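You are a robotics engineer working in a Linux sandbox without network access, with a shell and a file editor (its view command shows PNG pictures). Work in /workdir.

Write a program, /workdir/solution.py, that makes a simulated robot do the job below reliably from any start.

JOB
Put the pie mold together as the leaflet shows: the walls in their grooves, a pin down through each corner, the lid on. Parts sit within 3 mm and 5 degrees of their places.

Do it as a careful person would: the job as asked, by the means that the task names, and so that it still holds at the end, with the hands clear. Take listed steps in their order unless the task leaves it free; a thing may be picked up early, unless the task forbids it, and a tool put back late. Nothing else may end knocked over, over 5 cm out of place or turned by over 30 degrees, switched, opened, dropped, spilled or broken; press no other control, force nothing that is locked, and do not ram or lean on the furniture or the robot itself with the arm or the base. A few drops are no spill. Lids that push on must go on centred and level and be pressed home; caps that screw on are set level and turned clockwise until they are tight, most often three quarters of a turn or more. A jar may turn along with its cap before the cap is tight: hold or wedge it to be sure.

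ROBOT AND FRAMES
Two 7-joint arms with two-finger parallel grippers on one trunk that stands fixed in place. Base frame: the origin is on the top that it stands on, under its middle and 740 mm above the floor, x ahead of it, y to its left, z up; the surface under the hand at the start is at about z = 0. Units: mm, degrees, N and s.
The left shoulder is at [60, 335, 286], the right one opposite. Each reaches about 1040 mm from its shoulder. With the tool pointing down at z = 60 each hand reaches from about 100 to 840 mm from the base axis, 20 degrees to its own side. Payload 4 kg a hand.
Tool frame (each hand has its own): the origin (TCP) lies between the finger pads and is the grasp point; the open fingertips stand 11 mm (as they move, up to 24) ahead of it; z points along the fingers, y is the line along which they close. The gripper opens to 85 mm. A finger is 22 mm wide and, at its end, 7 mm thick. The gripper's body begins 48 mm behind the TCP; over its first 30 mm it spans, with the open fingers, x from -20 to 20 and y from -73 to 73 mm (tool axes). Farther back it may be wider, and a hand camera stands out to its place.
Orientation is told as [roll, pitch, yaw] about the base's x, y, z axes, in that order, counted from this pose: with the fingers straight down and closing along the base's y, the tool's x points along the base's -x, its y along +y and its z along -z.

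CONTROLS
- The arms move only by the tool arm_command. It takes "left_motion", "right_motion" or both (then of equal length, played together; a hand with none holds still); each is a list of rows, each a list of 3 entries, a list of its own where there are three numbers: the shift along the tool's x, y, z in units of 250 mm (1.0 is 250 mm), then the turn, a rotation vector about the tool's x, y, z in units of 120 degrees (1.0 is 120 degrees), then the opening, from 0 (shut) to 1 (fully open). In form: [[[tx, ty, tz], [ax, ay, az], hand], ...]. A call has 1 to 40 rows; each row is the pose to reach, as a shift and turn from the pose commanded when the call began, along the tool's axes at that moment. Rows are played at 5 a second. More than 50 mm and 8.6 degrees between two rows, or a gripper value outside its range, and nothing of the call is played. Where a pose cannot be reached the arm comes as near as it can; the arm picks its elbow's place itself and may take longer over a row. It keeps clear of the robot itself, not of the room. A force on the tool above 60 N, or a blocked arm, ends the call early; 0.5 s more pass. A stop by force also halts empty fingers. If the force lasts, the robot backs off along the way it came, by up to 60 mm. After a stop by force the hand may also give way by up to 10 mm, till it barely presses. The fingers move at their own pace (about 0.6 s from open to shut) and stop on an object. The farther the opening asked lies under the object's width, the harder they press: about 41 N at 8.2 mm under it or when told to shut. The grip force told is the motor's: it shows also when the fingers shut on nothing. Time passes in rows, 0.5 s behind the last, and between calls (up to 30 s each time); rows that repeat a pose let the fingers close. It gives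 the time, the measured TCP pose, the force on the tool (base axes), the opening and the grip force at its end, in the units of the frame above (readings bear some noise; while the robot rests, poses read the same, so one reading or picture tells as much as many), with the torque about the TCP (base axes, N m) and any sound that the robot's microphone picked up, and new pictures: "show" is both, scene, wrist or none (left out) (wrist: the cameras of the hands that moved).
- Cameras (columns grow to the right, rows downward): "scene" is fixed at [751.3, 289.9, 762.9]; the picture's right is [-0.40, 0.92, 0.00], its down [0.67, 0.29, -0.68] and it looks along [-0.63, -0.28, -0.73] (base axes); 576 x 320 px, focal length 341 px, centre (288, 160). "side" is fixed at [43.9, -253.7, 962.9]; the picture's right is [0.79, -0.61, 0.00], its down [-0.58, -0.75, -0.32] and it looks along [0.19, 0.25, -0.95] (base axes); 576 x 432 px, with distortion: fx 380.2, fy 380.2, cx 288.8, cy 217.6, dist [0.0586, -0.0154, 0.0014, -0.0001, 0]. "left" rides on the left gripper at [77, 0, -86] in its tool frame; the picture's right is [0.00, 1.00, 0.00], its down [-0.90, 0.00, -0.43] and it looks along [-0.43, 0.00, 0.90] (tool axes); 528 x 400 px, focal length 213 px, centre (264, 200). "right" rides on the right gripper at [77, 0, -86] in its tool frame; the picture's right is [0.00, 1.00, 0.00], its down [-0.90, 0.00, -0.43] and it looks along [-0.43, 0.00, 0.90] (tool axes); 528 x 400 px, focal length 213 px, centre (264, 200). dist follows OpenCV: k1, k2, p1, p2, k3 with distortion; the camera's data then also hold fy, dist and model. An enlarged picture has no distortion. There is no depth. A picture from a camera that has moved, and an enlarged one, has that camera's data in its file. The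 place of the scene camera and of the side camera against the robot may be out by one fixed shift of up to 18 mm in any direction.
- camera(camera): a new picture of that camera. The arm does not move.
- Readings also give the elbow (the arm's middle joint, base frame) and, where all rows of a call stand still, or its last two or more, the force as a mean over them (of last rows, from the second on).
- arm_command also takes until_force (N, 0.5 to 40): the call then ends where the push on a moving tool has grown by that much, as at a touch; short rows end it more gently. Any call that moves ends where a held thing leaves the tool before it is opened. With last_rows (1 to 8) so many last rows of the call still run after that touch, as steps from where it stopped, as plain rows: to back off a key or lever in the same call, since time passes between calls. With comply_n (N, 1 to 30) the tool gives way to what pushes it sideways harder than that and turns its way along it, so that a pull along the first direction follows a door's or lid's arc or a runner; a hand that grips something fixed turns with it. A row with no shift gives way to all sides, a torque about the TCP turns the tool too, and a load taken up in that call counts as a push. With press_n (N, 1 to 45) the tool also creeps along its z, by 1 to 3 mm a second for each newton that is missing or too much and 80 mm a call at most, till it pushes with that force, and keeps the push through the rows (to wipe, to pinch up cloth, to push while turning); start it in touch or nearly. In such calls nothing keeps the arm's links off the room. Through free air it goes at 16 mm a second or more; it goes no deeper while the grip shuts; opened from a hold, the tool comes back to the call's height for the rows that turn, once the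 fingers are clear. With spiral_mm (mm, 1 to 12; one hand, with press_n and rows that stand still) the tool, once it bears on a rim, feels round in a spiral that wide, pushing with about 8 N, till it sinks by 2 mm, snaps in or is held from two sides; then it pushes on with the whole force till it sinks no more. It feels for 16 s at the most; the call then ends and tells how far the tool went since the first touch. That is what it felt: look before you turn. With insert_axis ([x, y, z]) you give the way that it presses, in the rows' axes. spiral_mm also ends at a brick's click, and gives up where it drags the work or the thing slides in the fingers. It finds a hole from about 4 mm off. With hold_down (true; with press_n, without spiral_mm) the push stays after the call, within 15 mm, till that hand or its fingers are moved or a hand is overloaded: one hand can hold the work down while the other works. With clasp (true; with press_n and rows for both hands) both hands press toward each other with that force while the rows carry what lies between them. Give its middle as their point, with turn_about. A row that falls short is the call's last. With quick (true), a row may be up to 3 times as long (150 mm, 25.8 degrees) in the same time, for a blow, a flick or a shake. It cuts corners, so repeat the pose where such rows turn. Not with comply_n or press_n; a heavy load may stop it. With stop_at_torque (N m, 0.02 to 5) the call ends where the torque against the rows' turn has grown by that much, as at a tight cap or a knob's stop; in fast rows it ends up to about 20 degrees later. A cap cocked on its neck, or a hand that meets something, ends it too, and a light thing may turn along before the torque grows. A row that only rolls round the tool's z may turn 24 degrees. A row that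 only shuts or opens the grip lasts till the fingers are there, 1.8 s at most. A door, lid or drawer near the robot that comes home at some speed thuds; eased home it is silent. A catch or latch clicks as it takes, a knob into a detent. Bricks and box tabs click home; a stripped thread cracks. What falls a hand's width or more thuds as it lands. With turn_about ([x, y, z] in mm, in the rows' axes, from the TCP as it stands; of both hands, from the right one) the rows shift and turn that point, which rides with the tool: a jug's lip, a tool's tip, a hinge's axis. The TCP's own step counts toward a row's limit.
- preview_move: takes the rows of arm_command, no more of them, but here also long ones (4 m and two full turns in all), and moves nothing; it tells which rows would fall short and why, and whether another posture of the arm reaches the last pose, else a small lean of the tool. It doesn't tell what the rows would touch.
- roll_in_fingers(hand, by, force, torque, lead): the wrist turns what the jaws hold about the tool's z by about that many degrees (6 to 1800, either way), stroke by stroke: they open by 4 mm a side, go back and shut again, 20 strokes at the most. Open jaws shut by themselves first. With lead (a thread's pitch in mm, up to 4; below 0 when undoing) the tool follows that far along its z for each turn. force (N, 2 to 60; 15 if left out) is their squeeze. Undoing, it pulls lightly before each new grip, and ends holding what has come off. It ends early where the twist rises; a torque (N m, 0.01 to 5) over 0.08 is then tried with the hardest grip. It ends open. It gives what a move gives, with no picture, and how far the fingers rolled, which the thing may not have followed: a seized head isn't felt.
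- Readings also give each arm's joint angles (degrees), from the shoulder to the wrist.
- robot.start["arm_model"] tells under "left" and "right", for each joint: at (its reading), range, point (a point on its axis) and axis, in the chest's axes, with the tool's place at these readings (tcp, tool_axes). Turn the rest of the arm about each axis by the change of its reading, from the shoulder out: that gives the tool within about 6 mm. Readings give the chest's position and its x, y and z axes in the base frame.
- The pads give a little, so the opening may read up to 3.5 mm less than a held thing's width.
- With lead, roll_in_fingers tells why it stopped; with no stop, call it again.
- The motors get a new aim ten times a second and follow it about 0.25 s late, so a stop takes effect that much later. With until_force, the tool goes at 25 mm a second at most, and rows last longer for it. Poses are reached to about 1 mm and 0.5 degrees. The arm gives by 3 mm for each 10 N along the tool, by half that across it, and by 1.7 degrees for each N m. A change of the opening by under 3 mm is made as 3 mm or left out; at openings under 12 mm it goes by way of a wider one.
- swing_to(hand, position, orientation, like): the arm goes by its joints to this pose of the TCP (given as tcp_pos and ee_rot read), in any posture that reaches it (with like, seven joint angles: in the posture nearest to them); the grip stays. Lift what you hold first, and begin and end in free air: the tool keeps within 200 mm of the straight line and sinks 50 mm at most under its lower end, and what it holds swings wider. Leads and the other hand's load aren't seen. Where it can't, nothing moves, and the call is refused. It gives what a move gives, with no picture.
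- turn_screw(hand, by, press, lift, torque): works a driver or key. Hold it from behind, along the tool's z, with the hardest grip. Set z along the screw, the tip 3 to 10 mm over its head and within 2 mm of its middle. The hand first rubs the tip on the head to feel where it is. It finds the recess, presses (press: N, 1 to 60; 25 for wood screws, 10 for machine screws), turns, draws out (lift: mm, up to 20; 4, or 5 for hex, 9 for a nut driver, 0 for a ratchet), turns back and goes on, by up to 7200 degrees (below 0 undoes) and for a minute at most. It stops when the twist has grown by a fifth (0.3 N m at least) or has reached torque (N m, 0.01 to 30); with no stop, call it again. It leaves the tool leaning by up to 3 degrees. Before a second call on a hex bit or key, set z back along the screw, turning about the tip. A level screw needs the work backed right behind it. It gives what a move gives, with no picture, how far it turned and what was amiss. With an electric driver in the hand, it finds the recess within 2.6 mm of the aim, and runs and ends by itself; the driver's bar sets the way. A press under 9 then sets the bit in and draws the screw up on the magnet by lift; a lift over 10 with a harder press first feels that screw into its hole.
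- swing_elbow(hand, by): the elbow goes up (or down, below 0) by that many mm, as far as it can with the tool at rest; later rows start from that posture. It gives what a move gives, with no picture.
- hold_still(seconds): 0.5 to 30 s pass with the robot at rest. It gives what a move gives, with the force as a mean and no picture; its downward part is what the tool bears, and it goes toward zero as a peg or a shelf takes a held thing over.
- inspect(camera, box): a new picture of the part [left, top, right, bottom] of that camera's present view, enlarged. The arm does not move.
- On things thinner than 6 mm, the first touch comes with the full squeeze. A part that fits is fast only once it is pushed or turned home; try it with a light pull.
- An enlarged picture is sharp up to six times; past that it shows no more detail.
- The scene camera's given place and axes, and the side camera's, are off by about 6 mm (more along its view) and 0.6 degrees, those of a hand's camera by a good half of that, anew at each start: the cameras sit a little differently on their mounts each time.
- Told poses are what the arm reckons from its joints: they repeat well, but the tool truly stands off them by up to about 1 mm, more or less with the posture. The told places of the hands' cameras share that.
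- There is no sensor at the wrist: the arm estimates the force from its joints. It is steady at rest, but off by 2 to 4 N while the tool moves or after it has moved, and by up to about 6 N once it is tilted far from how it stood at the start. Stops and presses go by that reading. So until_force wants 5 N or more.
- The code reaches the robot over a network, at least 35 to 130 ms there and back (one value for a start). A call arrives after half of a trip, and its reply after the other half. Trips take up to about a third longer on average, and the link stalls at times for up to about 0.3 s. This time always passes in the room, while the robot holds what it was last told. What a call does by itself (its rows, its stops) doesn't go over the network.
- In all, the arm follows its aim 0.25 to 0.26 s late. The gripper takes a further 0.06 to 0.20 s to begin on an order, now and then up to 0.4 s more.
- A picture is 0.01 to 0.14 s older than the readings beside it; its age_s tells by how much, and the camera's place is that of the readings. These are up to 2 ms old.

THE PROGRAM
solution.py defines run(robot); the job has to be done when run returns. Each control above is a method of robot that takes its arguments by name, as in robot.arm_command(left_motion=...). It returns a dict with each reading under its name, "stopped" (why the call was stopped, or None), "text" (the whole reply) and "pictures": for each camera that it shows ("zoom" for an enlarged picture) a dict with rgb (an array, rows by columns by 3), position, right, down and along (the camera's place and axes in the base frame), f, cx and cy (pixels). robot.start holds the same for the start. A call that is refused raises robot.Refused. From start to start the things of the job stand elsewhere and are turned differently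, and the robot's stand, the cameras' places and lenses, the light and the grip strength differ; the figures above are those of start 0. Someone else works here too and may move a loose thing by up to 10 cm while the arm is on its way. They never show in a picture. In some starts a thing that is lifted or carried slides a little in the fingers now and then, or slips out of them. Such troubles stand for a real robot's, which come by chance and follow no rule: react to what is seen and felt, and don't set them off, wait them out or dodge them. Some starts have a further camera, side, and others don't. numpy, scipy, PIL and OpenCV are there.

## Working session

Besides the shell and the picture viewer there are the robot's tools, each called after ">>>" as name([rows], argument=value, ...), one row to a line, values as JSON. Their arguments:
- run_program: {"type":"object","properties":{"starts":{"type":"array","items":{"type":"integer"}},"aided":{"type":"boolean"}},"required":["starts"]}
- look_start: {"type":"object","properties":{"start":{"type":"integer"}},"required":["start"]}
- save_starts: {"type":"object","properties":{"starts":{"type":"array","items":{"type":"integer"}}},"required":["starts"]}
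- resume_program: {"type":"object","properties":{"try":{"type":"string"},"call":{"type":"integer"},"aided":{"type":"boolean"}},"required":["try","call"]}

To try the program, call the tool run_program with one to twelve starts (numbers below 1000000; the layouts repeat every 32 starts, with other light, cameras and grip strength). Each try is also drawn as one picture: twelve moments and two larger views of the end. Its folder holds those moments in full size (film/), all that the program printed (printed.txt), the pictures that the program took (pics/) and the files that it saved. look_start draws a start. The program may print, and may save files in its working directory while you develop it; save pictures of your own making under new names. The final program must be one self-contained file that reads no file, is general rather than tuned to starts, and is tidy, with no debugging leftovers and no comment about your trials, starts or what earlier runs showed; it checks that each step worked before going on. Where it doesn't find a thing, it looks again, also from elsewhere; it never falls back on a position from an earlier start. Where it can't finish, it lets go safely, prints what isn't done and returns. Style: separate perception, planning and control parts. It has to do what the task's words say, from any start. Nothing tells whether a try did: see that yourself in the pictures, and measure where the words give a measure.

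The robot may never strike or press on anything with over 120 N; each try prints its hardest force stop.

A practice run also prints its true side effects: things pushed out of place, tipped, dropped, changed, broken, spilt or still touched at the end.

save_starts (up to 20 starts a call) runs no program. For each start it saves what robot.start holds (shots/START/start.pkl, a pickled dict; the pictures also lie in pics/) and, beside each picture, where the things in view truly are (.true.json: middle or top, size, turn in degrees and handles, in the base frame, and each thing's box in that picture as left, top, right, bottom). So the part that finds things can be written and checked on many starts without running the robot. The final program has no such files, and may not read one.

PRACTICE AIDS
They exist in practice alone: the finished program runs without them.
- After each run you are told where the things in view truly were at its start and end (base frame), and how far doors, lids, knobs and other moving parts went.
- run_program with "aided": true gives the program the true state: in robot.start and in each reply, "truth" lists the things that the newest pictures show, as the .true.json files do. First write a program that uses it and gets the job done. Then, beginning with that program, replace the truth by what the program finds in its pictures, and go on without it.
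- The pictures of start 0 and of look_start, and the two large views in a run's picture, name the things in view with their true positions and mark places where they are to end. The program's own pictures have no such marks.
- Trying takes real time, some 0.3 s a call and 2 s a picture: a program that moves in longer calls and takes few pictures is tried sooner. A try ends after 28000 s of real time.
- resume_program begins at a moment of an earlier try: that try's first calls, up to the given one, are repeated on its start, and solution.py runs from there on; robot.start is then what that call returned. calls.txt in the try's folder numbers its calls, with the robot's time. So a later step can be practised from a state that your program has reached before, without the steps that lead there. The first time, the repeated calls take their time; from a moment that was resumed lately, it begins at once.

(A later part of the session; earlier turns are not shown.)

```bash
cd /workdir; cat src/00_head.py src/10_geometry.py src/20_parts.py
```

```text
"""Puts the pie mold together: long walls, short walls, four corner pins, then the lid."""

import functools
import itertools

import cv2
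import numpy as np
from scipy.spatial.transform import Rotation


# ======================================================================================
# Geometry: poses are 4 x 4 matrices, lengths are mm, angles are degrees
# ======================================================================================

X, Y, Z = np.eye(3)
TOOL_DOWN = np.diag([-1.0, 1.0, -1.0])


def unit(v):
    v = np.asarray(v, float)
    return v / np.maximum(np.linalg.norm(v, axis=-1, keepdims=True), 1e-9)


def turn(axis, angle):
    return Rotation.from_rotvec(unit(axis) * angle, degrees=True).as_matrix()


def pose(position=(0, 0, 0), axes=np.eye(3)):
    matrix = np.eye(4)
    matrix[:3, :3], matrix[:3, 3] = axes, position
    return matrix


def inverse(matrix):
    axes = matrix[:3, :3].T
    return pose(-axes @ matrix[:3, 3], axes)


def apply(matrix, points):
    return np.asarray(points, float) @ matrix[:3, :3].T + matrix[:3, 3]


def shifted(matrix, shift):
    return pose(matrix[:3, 3] + shift, matrix[:3, :3])


def twisted(matrix, twist):
    """The pose after a shift and a turn about its own origin, both along the base's axes."""
    axes = Rotation.from_rotvec(twist[3:], degrees=True).as_matrix()
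    return pose(matrix[:3, 3] + twist[:3], axes @ matrix[:3, :3])


def twisted_about(matrix, twist, pivot):
    return twisted(pose(pivot), twist) @ shifted(matrix, -pivot)


def backed_off(tool, distance):
    return tool @ pose(-distance * Z)


def level(matrix):
    """The pose set flat on the table."""
    return pose(matrix[:3, 3] * [1, 1, 0], turn(Z, heading(matrix[:3, 0])))


def twist_between(first, second):
    spin = Rotation.from_matrix(second[:3, :3] @ first[:3, :3].T).as_rotvec(degrees=True)
    return np.concatenate([second[:3, 3] - first[:3, 3], spin])


def gap(first, second):
    """How far two poses are apart: (mm, degrees)."""
    twist = twist_between(first, second)
    return np.linalg.norm(twist[:3]), np.linalg.norm(twist[3:])


def angle_between(a, b):
    return np.degrees(np.arccos(np.clip(unit(a) @ unit(b), -1, 1)))


def heading(vector):
    return np.degrees(np.arctan2(vector[1], vector[0]))


def cross_matrix(v):
    return np.array([[0, -v[2], v[1]], [v[2], 0, -v[0]], [-v[1], v[0], 0]])


def carry_over(source, target):
    """The matrix that takes a twist about the point source to the same motion about target."""
    matrix = np.eye(6)
    matrix[:3, 3:] = -cross_matrix(target - source) * np.pi / 180
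    return matrix


class Shape:
    """A rigid thing made of boxes (x0, x1, y0, y1, z0, z1) and upright rods (x, y, radius, z0, z1).

    circles (x, y, radius, z, facing) and strokes (start, end, facing) are lines drawn on its faces.
    """

    def __init__(self, boxes=(), rods=(), circles=(), strokes=(), bevel=0.5, rod_bevels=None, spacing=3.0):
        boxes = np.array(boxes, float).reshape(-1, 3, 2)
        self.low, self.high = boxes.min(2), boxes.max(2)
        self.rods = np.array(rods, float).reshape(-1, 5)
        self.spacing = spacing
        rod_bevels = rod_bevels or [(0.0, 0.0)] * len(self.rods)
        edges = []
        for low, high in zip(self.low, self.high):
            edges += self._box_edges(low, high, bevel)
        for (x, y, radius, z0, z1), (lower, upper) in zip(self.rods, rod_bevels):
            edges += [self._circle(x, y, radius, z0, -1, lower), self._circle(x, y, radius, z1, 1, upper)]
        edges += [self._circle(*circle) for circle in circles]
        edges += [self._line(np.array(a, float), np.array(b, float), facing, facing, 0.0) for a, b, facing in strokes]
        edges = np.vstack(edges)
        self.bounds = np.array([edges[:, :3].min(0), edges[:, :3].max(0)])
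        self.skeleton = edges[:, :3]
        self.rod_bevels = rod_bevels
        self.edges = edges[self.distance(edges[:, :3] + 0.15 * (edges[:, 6:9] + edges[:, 9:12])) > 0.02]

    def _line(self, start, end, face_a, face_b, bevel):
        count = max(1, round(np.linalg.norm(end - start) / self.spacing))
        points = start + np.outer((np.arange(count) + 0.5) / count, end - start)
        rest = np.concatenate([unit(end - start), face_a, face_b, [bevel]])
        return np.hstack([points, np.tile(rest, (count, 1))])

    def _box_edges(self, low, high, bevel):
        lines = []
        for along in range(3):
            first, second = (along + 1) % 3, (along + 2) % 3
            for side_a, side_b in itertools.product((-1, 1), repeat=2):
                start = low.copy()
                start[first] = high[first] if side_a > 0 else low[first]
                start[second] = high[second] if side_b > 0 else low[second]
                end = start.copy()
                end[along] = high[along]
                lines.append(self._line(start, end, side_a * np.eye(3)[first], side_b * np.eye(3)[second], bevel))
        return lines

    def _circle(self, x, y, radius, z, facing, bevel=None):
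        count = max(12, round(3 * np.pi * radius / self.spacing))
        angles = (np.arange(count) + 0.5) * 2 * np.pi / count
        radial = np.stack([np.cos(angles), np.sin(angles), np.zeros(count)], 1)
        face = np.tile(facing * Z, (count, 1))
        return np.hstack([[x, y, z] + radius * radial, np.cross(Z, radial), face,
                          face if bevel is None else radial, np.full((count, 1), bevel or 0.0)])

    @property
    def centre(self):
        return self.bounds.mean(0)

    @property
    def radius(self):
        return np.linalg.norm(self.bounds[1] - self.bounds[0]) / 2

    def cloud(self):
        """Points all over the surface."""
        def span(start, end):
            return np.linspace(start, end, 2 + int((end - start) / (1.7 * self.spacing)))

        clouds = []
        for low, high in zip(self.low, self.high):
            grid = np.stack(np.meshgrid(*map(span, low, high)), -1).reshape(-1, 3)
            clouds.append(grid[((grid == low) | (grid == high)).any(1)])
        for x, y, radius, z0, z1 in self.rods:
            clouds += [self._circle(x, y, radius, z, 1)[:, :3] for z in span(z0, z1)]
        return np.vstack(clouds)

    def distance(self, points):
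        """How far points of the shape's own frame lie outside it (below 0 inside)."""
        points = points[:, None]
        out = np.maximum(self.low - points, points - self.high)
        to_boxes = np.linalg.norm(np.maximum(out, 0), axis=2) + np.minimum(out.max(2), 0)
        radial = np.linalg.norm(points[..., :2] - self.rods[:, :2], axis=2) - self.rods[:, 2]
        axial = np.maximum(self.rods[:, 3] - points[..., 2], points[..., 2] - self.rods[:, 4])
        to_rods = np.hypot(np.maximum(radial, 0), np.maximum(axial, 0)) + np.minimum(np.maximum(radial, axial), 0)
        return np.hstack([to_boxes, to_rods]).min(1, initial=1e3)

    def hides(self, points, eye):
        """Which of the points the shape hides from the eye (all in the shape's own frame)."""
        rays = eye - points
        rays = np.where(np.abs(rays) < 1e-6, 1e-6, rays)[:, None]
        points = points[:, None]
        a, b = (self.low - points) / rays, (self.high - points) / rays
        hidden = (np.maximum(np.minimum(a, b).max(2), 0) < np.minimum(np.maximum(a, b).min(2), 1)).any(1)
        offset = points[..., :2] - self.rods[:, :2]
        square = (rays[..., :2] ** 2).sum(2)
        middle = -(offset * rays[..., :2]).sum(2) / square
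        half = np.sqrt(np.maximum(middle ** 2 - ((offset ** 2).sum(2) - self.rods[:, 2] ** 2) / square, 0))
        a, b = (self.rods[:, 3] - points[..., 2]) / rays[..., 2], (self.rods[:, 4] - points[..., 2]) / rays[..., 2]
        enter = np.maximum(np.maximum(middle - half, np.minimum(a, b)), 0)
        leave = np.minimum(np.minimum(middle + half, np.maximum(a, b)), 1)
        return hidden | (enter < leave).any(1)

    def outline(self, eye):
        """The edges that the eye sees: points, their directions, and whether they are contours."""
        corner, along, face_a, face_b, bevel = np.split(self.edges, [3, 6, 9, 12], axis=1)
        sight = unit(eye - corner)
        front_a, front_b = (face_a * sight).sum(1) > 0.03, (face_b * sight).sum(1) > 0.03
        contour = front_a != front_b
        outward = unit(face_a + face_b)
        across = unit(np.cross(along, sight))
        across *= np.sign((across * outward).sum(1))[:, None]
        points = corner - bevel * (face_a + face_b) + bevel * np.where(contour[:, None], across, outward)
        keep = (front_a | front_b) & (np.abs((along * sight).sum(1)) < 0.97)
        found = [(points[keep], along[keep], contour[keep], (corner + 0.1 * outward)[keep])]
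        for (x, y, radius, z0, z1), (lower, upper) in zip(self.rods, self.rod_bevels):
            offset = eye[:2] - [x, y]
            if np.linalg.norm(offset) > max(radius + 1, 0.2 * abs(eye[2] - z1)):
                heights = np.arange(z0 + lower + 1, z1 - upper - 0.5, self.spacing / 1.5)
                for side in (-1, 1):
                    angle = np.arctan2(offset[1], offset[0]) + side * np.arccos(radius / np.linalg.norm(offset))
                    radial = np.array([np.cos(angle), np.sin(angle), 0])
                    line = [x, y, 0] + radius * radial + np.outer(heights, Z)
                    found.append((line, np.tile(Z, (len(line), 1)), np.ones(len(line), bool), line + 0.15 * radial))
        points, along, contour, probes = (np.concatenate(column) for column in zip(*found))
        seen = ~self.hides(probes, eye)
        return points[seen], along[seen], contour[seen]
# ======================================================================================
# The kit: shapes of the parts, and their places on the base
# ======================================================================================

WALL_HEIGHT, WALL_THICKNESS = 66.0, 2.5
GROOVE_FLOOR, BOARD_TOP = 4.0, 8.0
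CORNER = np.array([84.25, 44.25])
PIN_LENGTH, PIN_SHAFT, PIN_HEAD_MIDDLE, PIN_HEAD_WIDTH = 68.0, 50.0, 59.0, 13.5
LID_HEIGHT, LID_LIP, KNOB_WIDTH = 32.0, 7.0, 23.7


def wall_shape(plate, foot, knuckle, knuckle_low, chevrons):
    """Origin under the middle of the foot, x along the wall, y out of the mold, z up."""
    knuckle_high = knuckle_low + 19.8
    boxes = [(-foot, foot, -5.2, 5.2, 0, 3.1), (-plate, plate, -1.27, 1.27, 3.1, WALL_HEIGHT - 0.25)]
    rods, circles, strokes = [], [], []
    for end in (-1, 1):
        boxes.append((end * (knuckle - 25.7), end * (knuckle - 5.5), 3, 6, knuckle_low + 1.9, knuckle_high - 2.2))
        rods.append((end * knuckle, 8, 5.95, knuckle_low, knuckle_high))
        circles.append((end * knuckle, 8, 3.7, knuckle_high, 1))
    for x in 8.0 * np.arange(-chevrons, chevrons + 1):
        strokes += [((x - 3.4, 1.6, 33.8), (x + 4.4, 1.6, z), Y) for z in (11, 57.5)]
    shape = Shape(boxes, rods, circles, strokes, bevel=0.45)
    shape.half_plate, shape.knuckle_top = plate, np.array([knuckle, 8, knuckle_high])
    return shape


def base_shape():
    boxes = [(-87.5, 87.5, -47.5, 47.5, 0, GROOVE_FLOOR), (-70.2, 70.2, -29.8, 29.8, GROOVE_FLOOR, 8)]
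    for side in (-1, 1):
        boxes += [(-87.5, 87.5, side * 42.7, side * 47.5, GROOVE_FLOOR, 8),
                  (side * 82.7, side * 87.5, -42.7, 42.7, GROOVE_FLOOR, 8)]
        boxes += [(side * 70.6, side * 82.7, end * 30.6, end * 42.7, GROOVE_FLOOR, 8) for end in (-1, 1)]
    return Shape(boxes, bevel=0.8, spacing=4.0)


LONG_WALL = wall_shape(74.1, 69.7, CORNER[0], 26.0, 6)
SHORT_WALL = wall_shape(37.7, 29.7, CORNER[1], 46.2, 1)
BASE = base_shape()
LID = Shape([(-78.2, 78.2, -38.2, 38.2, LID_LIP, 9.5), (-74, 74, -34, 34, 0, LID_LIP)],
            [(0, 0, 6.5, 9.5, 17.9), (0, 0, KNOB_WIDTH / 2, 17.9, LID_HEIGHT)], bevel=0.6, rod_bevels=[(0, 0), (3, 3)])
PIN = Shape([], [(0, 0, 1.95, 4.0, 52), (0, 0, 6.6, 52, 66)], [(0, 0, 5.2, PIN_LENGTH, 1), (0, 0, 5.2, PIN_SHAFT, -1)], spacing=1.2)
PIN.bounds[0, 2] = 0
POINT_OUTLINE = np.array([(0, 0, 0.3), (1.3, 1.45, 6.7), (0.6, 1.9, 6.9), (0, 2, 7.3), (0, 2, 14)])
PIN_POINT = Shape(strokes=[(a * [1, side, 1], b * [1, side, 1], X) for side in (-1, 1) for a, b in zip(POINT_OUTLINE, POINT_OUTLINE[1:])], spacing=0.8)
KNUCKLE_MOUTH, SOCKET_MOUTH = (Shape(circles=[(0, 0, rim, 0, 1), (0, 0, 3.7, 0, 1), (0, 0, 2.6, -1.5, 1)], spacing=1.0) for rim in (5.95, 11))
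WALLS = (LONG_WALL, SHORT_WALL)
NAMES = {LONG_WALL: "long wall", SHORT_WALL: "short wall", PIN: "corner pin", LID: "lid"}

SOCKET_DEPTH = 26.0
SOCKET = Shape([], [(0, 0, 11, 0, SOCKET_DEPTH)], spacing=2.5)
LEAFLET = Shape([(-210, 210, -1.5, 1.5, 0, 297)], spacing=8.0)
EASEL = Shape([(-210, 210, 60, 195, 0, 100), (-210, 210, 110, 195, 100, 190)], spacing=12.0)
BACKDROP = Shape([(-420, 420, 235, 260, 0, 800)], spacing=20.0)


class Place:
    """Where a part belongs, in the frame of the mold's base; it may sit there turned by any of turns."""

    def __init__(self, shape, position, yaw=0.0, turns=(0,)):
        self.shape, self.pose, self.turns = shape, pose(position, turn(Z, yaw)), turns

    @property
    def footing(self):
        """The places that have to be filled before this one."""
        earlier = [place for place in PLACES[:PLACES.index(self)] if place.shape is not self.shape]
        return [place for place in earlier if self.shape is not PIN or place.pose[:2, 3] @ self.pose[:2, 3] > 0]


PLACES = [
    *(Place(LONG_WALL, (0, side * 36.25, GROOVE_FLOOR), 90 - 90 * side) for side in (1, -1)),
    *(Place(SHORT_WALL, (side * 76.25, 0, GROOVE_FLOOR), -90 * side) for side in (1, -1)),
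    *(Place(PIN, (*(CORNER * sides), GROOVE_FLOOR + SHORT_WALL.knuckle_top[2] - PIN_SHAFT), turns=range(0, 360, 30))
      for sides in itertools.product((1, -1), repeat=2)),
    Place(LID, (0, 0, GROOVE_FLOOR + WALL_HEIGHT - LID_LIP), turns=(0, 180)),
]
MOLD_ROOM = Shape([(-92, 92, -52, 52, 0, 200)], spacing=8.0)


def assembly(places):
    """The base with parts in these places, as one shape."""
    boxes, rods = [], []
    for shape, where in [(BASE, np.eye(4)), *((place.shape, place.pose) for place in places)]:
        boxes += list(np.dstack([apply(where, shape.low), apply(where, shape.high)]))
        rods += [(*apply(where, (x, y, 0))[:2], radius, z0 + where[2, 3], z1 + where[2, 3]) for x, y, radius, z0, z1 in shape.rods]
    return Shape(boxes, rods, bevel=0.6, spacing=4.0)


# ======================================================================================
# The robot's own shapes
# ======================================================================================

FULL_OPENING, WRIST_BACK = 85.0, 309.5
ARM_FOOT = Shape([], [(0, 0, 57, 0, 200), (0, 0, 66, 200, 340)], spacing=15.0)
TRUNK = Shape([(-40, 70, -30, 30, 0, 130)], [(0, 0, 52, 0, 130), (-10, 0, 32, 130, 900)], spacing=15.0)


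def open_fingers():
    """The lines that the hand's camera sees on the open fingers, in the tool frame."""
    lines = [((10.4, 44.6, -24), (10.4, 44.6, 7)), ((10.4, 49.75, -24), (10.4, 49.75, 7)), ((-12.2, 43.3, -15), (-12.2, 43.3, 4)),
             ((-5.6, 43.3, 12.5), (4.4, 43.3, 12.5)), *3 * [((10.4, 45.2, z), (10.4, 49.2, z)) for z in (-25.85, 8.55)]]
    return Shape(strokes=[(*(np.array(line) * [1, side, 1]), X) for line in lines for side in (1, -1)], spacing=1.0)


OPEN_FINGERS = open_fingers()


def fingertip(opening):
    """How far ahead of the TCP the fingers end; they swing forward as they shut."""
    return -32.7 + np.sqrt(57.15 ** 2 - (opening / 2 - 5) ** 2)


@functools.lru_cache(maxsize=None)
def hand_shape(opening):
    """Fingers, linkage, palm, cameras and wrist in the tool frame."""
    inner, tip = opening / 2, fingertip(opening)
    boxes = [(-20, 20, -42, 42, -95, -48), (-54, -26, -18, 18, -122, -78),
             (38, 101, -22, 22, -128, -97), (88, 101, -22, 22, -97, -80), (36, 86, -44, 44, -181, -122)]
    for side in (-1, 1):
        boxes += [(-11, 11, side * inner, side * (inner + 7), tip - 37.5, tip),
                  (-9, 9, side * (inner + 7), side * (inner + 13.5), tip - 37.5, tip - 6),
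                  (-19.5, 19.5, side * 0.85 * inner, side * (inner + 31), tip - 52, tip - 37.5),
                  (-19.5, 19.5, side * max(inner - 25, 0), side * (0.55 * inner + 50), tip - 70, tip - 52),
                  (-14, 14, side * 20, side * (0.25 * inner + 63), -92, tip - 70)]
    return Shape(boxes, [(0, 0, 39, -260, -95), (0, 0, 50, -WRIST_BACK - 45, -260)], spacing=7.0)
```

```bash
cd /workdir; cat src/30_vision.py src/45_table.py
```

```text
# ======================================================================================
# Perception: pictures, and fitting the shapes to their edges
# ======================================================================================

DIRECTIONS = 12


def direction_bin(vectors, slack=0.0):
    return np.round(np.arctan2(vectors[..., 1], vectors[..., 0]) * (DIRECTIONS / np.pi) + slack).astype(int) % DIRECTIONS


class Shot:
    """One place of a camera, with the hand that blocks its view; all the pictures taken from there share it."""

    def __init__(self, place, hand=()):
        self.pose, self.hand = place, list(hand)


class View:
    """One picture with its edges."""

    def __init__(self, picture, shot):
        self.rgb, self.shot = picture["rgb"], shot
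        self.focal, self.middle = picture["f"], np.array([picture["cx"], picture["cy"]]) - 0.5
        self.size = np.array(self.rgb.shape[1::-1])
        shade = self.shade()
        dx, dy = cv2.Scharr(shade, -1, 1, 0) / 32, cv2.Scharr(shade, -1, 0, 1) / 32
        # Edge energy with its direction as a doubled angle, so that the sign of the contrast drops out.
        energy = np.dstack([(dx * dx - dy * dy).mean(2), (2 * dx * dy).mean(2)])
        self.energy = cv2.GaussianBlur(energy, (0, 0), 0.5)
        self.grain = float(np.clip(np.percentile(np.linalg.norm(self.energy[::3, ::3], axis=2), 40) ** 0.5, 0.004, 0.016))

    def shade(self):
        """The colours on a scale on which brighter light only adds a constant."""
        return cv2.GaussianBlur(np.log(self.rgb.astype(np.float32) + 14), (0, 0), 0.8)

    def edgels(self):
        """The pixels on edges, and the directions of these edges."""
        strength = np.sqrt(np.linalg.norm(self.energy, axis=2))
        angle = np.arctan2(self.energy[..., 1], self.energy[..., 0]) / 2
        normals = np.dstack([np.cos(angle), np.sin(angle)])
        pixels = np.dstack(np.meshgrid(*map(np.arange, self.size))).astype(np.float32)
        beside = np.maximum(*(cv2.remap(strength, pixels + side * normals, None, cv2.INTER_LINEAR) for side in (-1, 1)))
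        ridge = (strength >= 0.97 * beside) & (strength > np.clip(6 * self.grain, 0.04, 0.06)) & self.contains(pixels)
        return pixels[ridge], normals[ridge][:, ::-1] * [-1, 1]

    def chamfer(self):
        """For each direction and pixel: how far away the nearest such edge is, in quarters of a pixel."""
        pixels, tangents = self.edgels
        maps = np.ones((DIRECTIONS, *self.size[::-1]), np.uint8)
        for slack in (-0.4, 0.4):
            maps[direction_bin(tangents, slack), pixels[:, 1].astype(int), pixels[:, 0].astype(int)] = 0
        return np.array([4 * np.minimum(cv2.distanceTransform(layer, cv2.DIST_L2, 3), 63) for layer in maps], np.uint8)

    def brass(self):
        """The pixels that are far yellower than the wood."""
        shade = self.shade()
        yellow = (shade[..., 0] + shade[..., 1]) / 2 - shade[..., 2]
        mask = (yellow > max(np.percentile(yellow, 65), 0.25) + 0.33) & (shade[..., 0] - shade[..., 1] < 0.6 * yellow)
        return cv2.morphologyEx(mask.astype(np.uint8), cv2.MORPH_CLOSE, np.ones((3, 3))) > 0

    def glare(self):
        """The small bright spots, such as a pin's head makes where it mirrors a lamp."""
        green = self.shade()[..., 1]
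        _, labels, stats, _ = cv2.connectedComponentsWithStats((green > np.median(green) + 0.25).astype(np.uint8))
        return (stats[:, cv2.CC_STAT_AREA] < (self.focal / 20) ** 2)[labels]

    def grey(self):
        """The pixels that are much less red than the wood."""
        warmth = self.shade() @ [1, 0, -1]
        return warmth < np.percentile(warmth[::3, ::3], 80) - 0.14

    @staticmethod
    def told_pose(picture):
        axes = np.stack([picture["right"], picture["down"], picture["along"]], 1)
        return pose(picture["position"], Rotation.from_matrix(axes).as_matrix())

    @property
    def eye(self):
        return self.shot.pose[:3, 3]

    def project(self, points):
        """Pixels and depths of points in the base frame."""
        local = apply(inverse(self.shot.pose), points)
        depth = np.maximum(local[..., 2], 1e-3)
        return self.middle + self.focal * local[..., :2] / depth[..., None], depth

    def contains(self, pixels, margin=2):
        return ((pixels > margin) & (pixels < self.size - 1 - margin)).all(-1)

    def rays(self, pixels):
        local = np.concatenate([(np.asarray(pixels) - self.middle) / self.focal, np.ones(np.shape(pixels)[:-1] + (1,))], -1)
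        return local @ self.shot.pose[:3, :3].T

    def on_level(self, pixels, height):
        rays = self.rays(pixels)
        return self.eye + rays * ((height - self.eye[2]) / np.minimum(rays[..., 2:], -1e-3))

    def sees(self, points, others=()):
        """Which of the points are in the picture, and not behind the hand or the other bodies."""
        eye = self.eye
        pixels, depth = self.project(points)
        keep = self.contains(pixels) & (depth > 20)
        for other in [*others, *self.shot.hand]:
            if keep.any():
                lifted = points[keep] + (10 if other.shape is LEAFLET else 0.6) * unit(eye - points[keep])
                keep[keep] = ~other.hides(lifted, eye)
        return keep

    def may_see(self, body):
        pixel, depth = self.project(body.centre)
        return depth > 1 and self.contains(pixel, -1.5 * self.focal * body.shape.radius / depth)

    def outline(self, body, others=()):
        """The body's edges that show here: points, pixels, their normals, depths and weights."""
        points, along, contour = body.shape.outline(apply(inverse(body.pose), self.eye))
        points, along = apply(body.pose, points), along @ body.pose[:3, :3].T
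        keep = self.sees(points, [other for other in others if other is not body])
        points, along = points[keep], along[keep]
        pixels, depth = self.project(points)
        tangent = unit(self.project(points + 0.5 * along)[0] - pixels)
        return points, pixels, tangent[:, ::-1] * [-1, 1], depth, np.where(contour[keep], 1.0, 0.5)

    def edge_strength(self, pixels, normals):
        """How strong an edge runs through each pixel across its normal."""
        energy = cv2.remap(self.energy, pixels.astype(np.float32), None, cv2.INTER_LINEAR)
        doubled = np.stack([normals[..., 0] ** 2 - normals[..., 1] ** 2, 2 * normals[..., 0] * normals[..., 1]], -1)
        return np.sqrt(np.maximum((energy * doubled).sum(-1), 0))

    def edge_offsets(self, pixels, normals, spread):
        """For each pixel: where along its normal an edge lies, within about spread, and how surely."""
        steps = np.arange(-np.ceil(2.5 * spread.max()) - 1, np.ceil(2.5 * spread.max()) + 1.1, 0.67)
        line = (pixels[:, None] + steps[:, None] * normals[:, None]).astype(np.float32)
        tangent = (normals[:, None, ::-1] * [-1.5, 1.5]).astype(np.float32)
        energy = sum(cv2.remap(self.energy, line + side * tangent, None, cv2.INTER_LINEAR) for side in (-1, 0, 1)) / 3
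        doubled = np.stack([normals[:, 0] ** 2 - normals[:, 1] ** 2, 2 * normals[:, 0] * normals[:, 1]], 1)
        aligned = (energy * doubled[:, None]).sum(2)
        strength = np.sqrt(np.maximum(3 * aligned - 2 * np.linalg.norm(energy, axis=2), 0))
        before, here, after = strength[:, :-2], strength[:, 1:-1], strength[:, 2:]
        peak = (here > before) & (here >= after)
        offsets = steps[1:-1] + 0.335 * (before - after) / np.minimum(before - 2 * here + after, -1e-9) * peak
        weights = peak * here ** 3 / (here ** 3 + (2.5 * self.grain) ** 3) * np.exp(-0.5 * (offsets / spread[:, None]) ** 2)
        best = weights.argmax(1)
        rows = np.arange(len(best))
        share = weights ** 2
        return (share * offsets).sum(1) / (share.sum(1) + 1e-12), weights[rows, best]


class Body:
    """A shape at a pose."""

    def __init__(self, shape, place):
        self.shape, self.pose, self.match = shape, place, 0.0

    @property
    def centre(self):
        return apply(self.pose, self.shape.centre)

    def hides(self, points, eye):
        centre, rays = self.centre - eye, points - eye
        share = np.clip(rays @ centre / (rays * rays).sum(1), 0, 1)
        hidden = np.linalg.norm(share[:, None] * rays - centre, axis=1) < self.shape.radius
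        if hidden.any():
            back = inverse(self.pose)
            hidden[hidden] = self.shape.hides(apply(back, points[hidden]), apply(back, eye))
        return hidden

    @property
    def cloud(self):
        return apply(self.pose, self.shape.cloud)

    @property
    def corners(self):
        return apply(self.pose, list(itertools.product(*self.shape.bounds.T)))

    @property
    def bottom(self):
        return self.cloud[:, 2].min()

    @property
    def lean(self):
        return angle_between(self.pose[:3, 2], Z)

    def clearance(self, points, enough=30.0):
        """How near the points come to the body (below 0 inside), up to enough."""
        points = apply(inverse(self.pose), points)
        points = points[((points > self.shape.bounds[0] - enough) & (points < self.shape.bounds[1] + enough)).all(1)]
        return min(self.shape.distance(points).min(), enough) if len(points) else enough


class Belief:
    """Where a body is thought to be, and by how much (mm, degrees) that may be off along a frame's axes."""

    def __init__(self, anchor, spreads, frame=None):
        frame = pose(anchor[:3, 3]) if frame is None else frame
        self.anchor, self.pivot = anchor, frame[:3, 3]
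        self.scatter = np.kron(np.eye(2), frame[:3, :3]) * np.asarray(spreads, float)

    def stiffness(self, point):
        """The inverse covariance of twists about the point."""
        root = np.linalg.inv(carry_over(self.pivot, point) @ self.scatter)
        return root.T @ root


def edge_evidence(view, body, others, reach, pivot):
    """Normal equations for a twist of the body about the pivot, from the edges within about reach (mm) of its outline."""
    points, pixels, normals, depth, weights = view.outline(body, others)
    if len(points) < 4:
        return np.zeros((6, 6)), np.zeros(6)
    scale = view.focal / depth
    spread = np.maximum(reach * scale, 0.9)
    offsets, sure = view.edge_offsets(pixels, normals, spread)
    slope = -(normals * (pixels - view.middle)).sum(1, keepdims=True) / view.focal
    push = scale[:, None] * np.hstack([normals, slope]) @ view.shot.pose[:3, :3].T
    jacobian = np.hstack([push, np.cross(points - pivot, push) * np.pi / 180])
    trust = weights * sure / (0.5 ** 2 + (0.35 * scale) ** 2 + (0.5 * spread) ** 2) / 4
    return (jacobian.T * trust) @ jacobian, jacobian.T @ (trust * offsets)


def adjust(bodies, views, belief, reaches, others=(), trust_size=True):
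    """Moves the bodies together until their outlines lie on the pictures' edges; the belief is about the first.

    Unless trust_size is set, how large a body looks tells nothing of its distance.
    """
    for reach in reaches:
        pivot = bodies[0].pose[:3, 3]
        matrix = belief.stiffness(pivot)
        vector = matrix @ twist_between(bodies[0].pose, belief.anchor)
        for view, body in itertools.product(views, bodies):
            if view.may_see(body):
                stiffness, pull = edge_evidence(view, body, others, reach, pivot)
                if not trust_size:
                    ray = np.concatenate([unit(belief.pivot - view.eye), np.zeros(3)])
                    share = stiffness @ ray / (ray @ stiffness @ ray + 0.01)
                    stiffness, pull = stiffness - np.outer(share, stiffness @ ray), pull - share * (ray @ pull)
                matrix, vector = matrix + stiffness, vector + pull
        step = np.linalg.solve(matrix + 0.05 / (0.5 + reach) * np.eye(6), vector)
        for body in bodies:
            body.pose = twisted_about(body.pose, step, pivot)
# ======================================================================================
# Perception: what is known of the things on the table
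# ======================================================================================

TABLE_REGION = np.array([(-25.0, -500), (880, 620)])
LEAST_MATCH = {LEAFLET: 0.4, BASE: 0.3, LID: 0.45, LONG_WALL: 0.33, SHORT_WALL: 0.33, PIN: 0.43}
CLOSE_MATCH = {LID: 0.54, LONG_WALL: 0.38, SHORT_WALL: 0.38, PIN: 0.43}


class Table:
    """The mold's base, the parts that are in their places on it, the loose parts, and the obstacles."""

    def __init__(self, arm_roots):
        self.fixtures = [Body(ARM_FOOT, pose(root)) for root in arm_roots] + [Body(TRUNK, np.eye(4))]
        self.leaflet, self.base, self.clutter = None, None, None
        self.sockets, self.loose, self.phantoms, self.placed = [], [], [], {}

    @property
    def mold(self):
        return [self.base, *self.placed.values()] if self.base else []

    @property
    def due(self):
        """The kind of part whose turn it is, or None once all are in place."""
        return next((place.shape for place in PLACES if place not in self.placed), None)

    def bodies(self, *left_out):
        stand = [self.leaflet, Body(EASEL, level(self.leaflet.pose))] if self.leaflet else []
        return [body for body in (*self.fixtures, *stand, *self.sockets, *self.mold, *self.loose) if body not in left_out]

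    def obstacles(self, *left_out):
        """The bodies, and a screen behind the leaflet, where the table ends and furniture may stand."""
        return self.bodies(*left_out) + ([Body(BACKDROP, level(self.leaflet.pose))] if self.leaflet else [])

    def goal(self, place, spin=0.0):
        return self.base.pose @ place.pose @ pose(axes=turn(Z, spin))

    def target(self, place, spin):
        """The goal with the base taken to be level: a lean that the pictures seem to show is an error of the fit."""
        return shifted(level(self.base.pose), self.base.pose[2, 3] * Z) @ inverse(self.base.pose) @ self.goal(place, spin)

    def nearest_goal(self, place, part):
        return min((self.goal(place, spin) for spin in place.turns), key=lambda goal: gap(goal, part.pose)[1])

    def mouth(self, place):
        """Where a pin enters the upper knuckle on its way to this place, given how the short wall truly stands."""
        wall = next(self.placed[earlier] for earlier in place.footing if earlier.shape is SHORT_WALL)
        tops = apply(wall.pose, SHORT_WALL.knuckle_top * [[1, 1, 1], [-1, 1, 1]])
        top = min(tops, key=lambda top: np.linalg.norm(top - self.goal(place)[:3, 3]))
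        return Body(KNUCKLE_MOUTH, pose((*top[:2], GROOVE_FLOOR + SHORT_WALL.knuckle_top[2])))

    def open_places(self, shape):
        return [place for place in PLACES if place.shape is shape and place not in self.placed]

    def goals(self, shape):
        return [self.goal(place, spin) for place in self.open_places(shape) for spin in place.turns]

    def missing(self, shape, held=()):
        return max(0, len(self.open_places(shape)) - sum(part.shape is shape for part in (*self.loose, *held)))

    def in_the_way(self):
        """The loose parts that lie where the mold is to grow."""
        return [part for part in self.loose if Body(MOLD_ROOM, self.base.pose).clearance(part.cloud) < 4]

    def wanted(self):
        """The loose parts to take next: those in the mold's way, else those whose turn it is; but first what lies on them."""
        parts = self.in_the_way() or [part for part in self.loose if part.shape is self.due]
        covers = [other for other in self.loose if any(lies_on(other, part) for part in parts)]
        return [part for part in parts if not any(lies_on(other, part) for other in covers)] or covers

    def roughness(self, part):
        """How much of the table under the part showed edges in the last survey; infinite where the table may have ended."""
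        low, high = part.shape.bounds + [[-6], [6]]
        spread = np.stack(np.meshgrid(*(np.arange(a, b + 3, 4.0) for a, b in zip(low, high))), -1).reshape(-1, 3)
        x, y = np.round((apply(part.pose, spread)[:, :2] - TABLE_REGION[0]) / Relief.CELL).astype(int).T
        inside = min(x.min(), y.min()) >= 0 and x.max() < self.clutter.shape[1] and y.max() < self.clutter.shape[0]
        return self.clutter[y, x].mean() if inside else np.inf

    def free_sockets(self):
        return [socket for socket in self.sockets if all(socket.clearance(part.cloud) > -4 for part in self.loose)]

    # ---------------------------------------------------------------------------- the mold

    def locate_mold(self, views, others=(), spread=1.0, finest=1.0):
        """Fits the base with all that is on it. Gives how well they match."""
        others = [*self.bodies(), *others]
        for place, part in self.placed.items():
            part.pose = self.nearest_goal(place, part)
        belief = rough_belief(self.base, spread)
        shake_into_place(self.mold, views, belief, np.geomspace(3.5 * spread, 1.2 * finest, 7), others)
        adjust(self.mold, views, belief, finest * np.array([1.5, 1.2, 1]), others)
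        adjust([self.base], views, Belief(self.base.pose, (0.5, 0.5, 0.5, 0.1, 0.1, 0.3)), [finest] * 3, others)
        for part in self.placed.values():
            play = Belief(part.pose, (0.7, 0.7, 0.4, 0.7, 0.4, 0.4), part.pose)
            adjust([part], views, play, finest * np.array([1.5, 1.2, 1, 1, 1]), others)
        return edge_match(views, self.mold, 1.2 * finest, others)[0]

    def search_mold(self, views):
        """Looks all over the table for the base with what is on it."""
        shape = assembly(self.placed) if self.placed else BASE
        found = search(shape, views, TABLE_REGION, self.bodies(*self.mold), hints=self.mold and [Body(shape, self.base.pose)])
        log("  search mold", [(body.match, body.centre) for body in found])  # DEV
        if found and found[0].match > LEAST_MATCH[BASE]:
            place = found[0].pose
            if self.base and gap(place, self.base.pose)[1] > 90:
                place = place @ pose(axes=turn(Z, 180))
            for part in self.placed.values():
                part.pose = place @ inverse(self.base.pose) @ part.pose
            self.base = Body(BASE, place)

    def sits_in(self, place, part):
        """Whether the part is where it belongs. Pins, and what later parts hold in place, are given more slack."""
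        goal = Body(part.shape, self.nearest_goal(place, part))
        offset = part.centre - goal.centre
        rise = max(abs(offset[2]), 0 if part.shape is PIN else (part.corners - goal.corners)[:, 2].max())
        slack = 1.5 * (part.shape is PIN or any(place in later.footing for later in self.placed))
        log("  sits", descr(part), offset.round(1), round(rise, 1))  # DEV
        return np.linalg.norm(offset[:2]) < 3 + slack and rise < 2.6 + slack and part.lean < 8

    def unseat(self):
        """Counts the placed parts that lack their footing as loose."""
        for place in PLACES:
            if place in self.placed and not all(earlier in self.placed for earlier in place.footing):
                self.loose.append(self.placed.pop(place))

    def adopt(self):
        """Counts the loose parts on the base as placed, if all of them turn out to sit in their places."""
        parts, placed = self.in_the_way(), dict(self.placed)
        for place, part in itertools.product(PLACES, parts):
            free = place not in placed and all(earlier in placed for earlier in place.footing)
            near = part.shape is place.shape and gap(self.nearest_goal(place, part), part.pose)[0] < 8
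            if free and near and part.match > CLOSE_MATCH[part.shape] and self.sits_in(place, part):
                placed[place] = part
        if len(placed) == len(self.placed) + len(parts):
            self.placed, self.loose = placed, [part for part in self.loose if part not in parts]

    def give_up_places(self):
        """Counts all placed parts as loose, so that they are taken off again."""
        self.placed, self.loose = {}, [*self.loose, *self.placed.values()]

    def check_mold(self, views):
        """Fits each placed part on its own. Gives the places that are in doubt.

        Each shot is first brought into line with the mold, so that the arm's own errors drop out.
        """
        shots = {}
        for view in views:
            shots.setdefault(view.shot, []).append(view)
        for shot, own in shots.items():
            before = self.base.pose
            self.locate_mold(own, spread=0.6, finest=0.7)
            for earlier in itertools.takewhile(lambda other: other is not shot, shots):
                earlier.pose = self.base.pose @ inverse(before) @ earlier.pose
        for place, part in self.placed.items():
            goal = Body(part.shape, self.nearest_goal(place, part))
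            polish(part, views, self.bodies(), Belief(goal.pose, (1.5, 1.5, 2.5, 2, 2, 1), pose(goal.centre)), 0.7)
            if part.shape is PIN:
                part.match = min(part.match, shows_brass(views, part, self.bodies(part)))
        return [place for place, part in self.placed.items() if not self.sits_in(place, part) or part.match < CLOSE_MATCH[part.shape]]

    # ---------------------------------------------------------------------------- the loose parts

    def find_leaflet(self, views):
        found = search(LEAFLET, views, TABLE_REGION, self.bodies())
        self.leaflet = found[0] if found and found[0].match > LEAST_MATCH[LEAFLET] else None

    def take_stock(self, views, held):
        """Finds the loose parts anew in views of the whole table, the sure ones first."""
        hints = [*self.loose, Body(LID, self.goal(PLACES[-1]))]
        self.sockets, self.loose = self.free_sockets(), []
        for least, shape in itertools.product((SURE_MATCH, LEAST_MATCH), (LID, PIN, LONG_WALL, SHORT_WALL)):
            if self.missing(shape, held):
                found = search(shape, views, TABLE_REGION, self.bodies(), self.missing(shape, held), hints, self.phantoms)
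                log("  find", [descr(body) for body in found])  # DEV
                self.loose += [body for body in found if body.match > least[shape]]
                self.note_sockets()
        edges = Relief(views, TABLE_REGION, self.bodies()).level(1).max(0) > 20
        things = (np.vstack([body.corners[:, :2] for body in self.bodies()]) - TABLE_REGION[0]) / Relief.CELL
        between = cv2.fillConvexPoly(np.zeros(edges.shape, np.uint8), cv2.convexHull(things.astype(np.int32)), 1)
        self.clutter = np.where(between, edges, np.inf)

    def note_sockets(self):
        """A pin that stands upright at a board's height stands in a socket."""
        self.sockets = self.free_sockets()
        for pin in self.loose:
            if pin.shape is PIN and pin.lean < 10 and abs(pin.pose[2, 3] - BOARD_TOP) < 3:
                self.sockets.append(Body(SOCKET, pose(apply(pin.pose, SOCKET_DEPTH * Z) - SOCKET_DEPTH * Z)))

    def refresh(self, part, views, finest=0.7):
        """Fits a loose part to close views. Tells whether it is still there."""
        others = self.bodies(part)
        best = right_way_round(polish(Body(part.shape, part.pose), views, others, finest=finest), views, others, finest)
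        if part.shape is PIN:
            best.match = shows_brass(views, best, others)
        log("  refresh", descr(best))  # DEV
        snap("refresh", views, [best], others)  # DEV
        if best.match > CLOSE_MATCH[part.shape]:
            part.pose, part.match = best.pose, best.match
        return best.match > CLOSE_MATCH[part.shape]

    def dismiss(self, part):
        """Notes that a loose part is not where it seemed."""
        self.sockets = self.free_sockets()
        self.loose.remove(part)
        self.note_sockets()
        self.phantoms.append(part)
```

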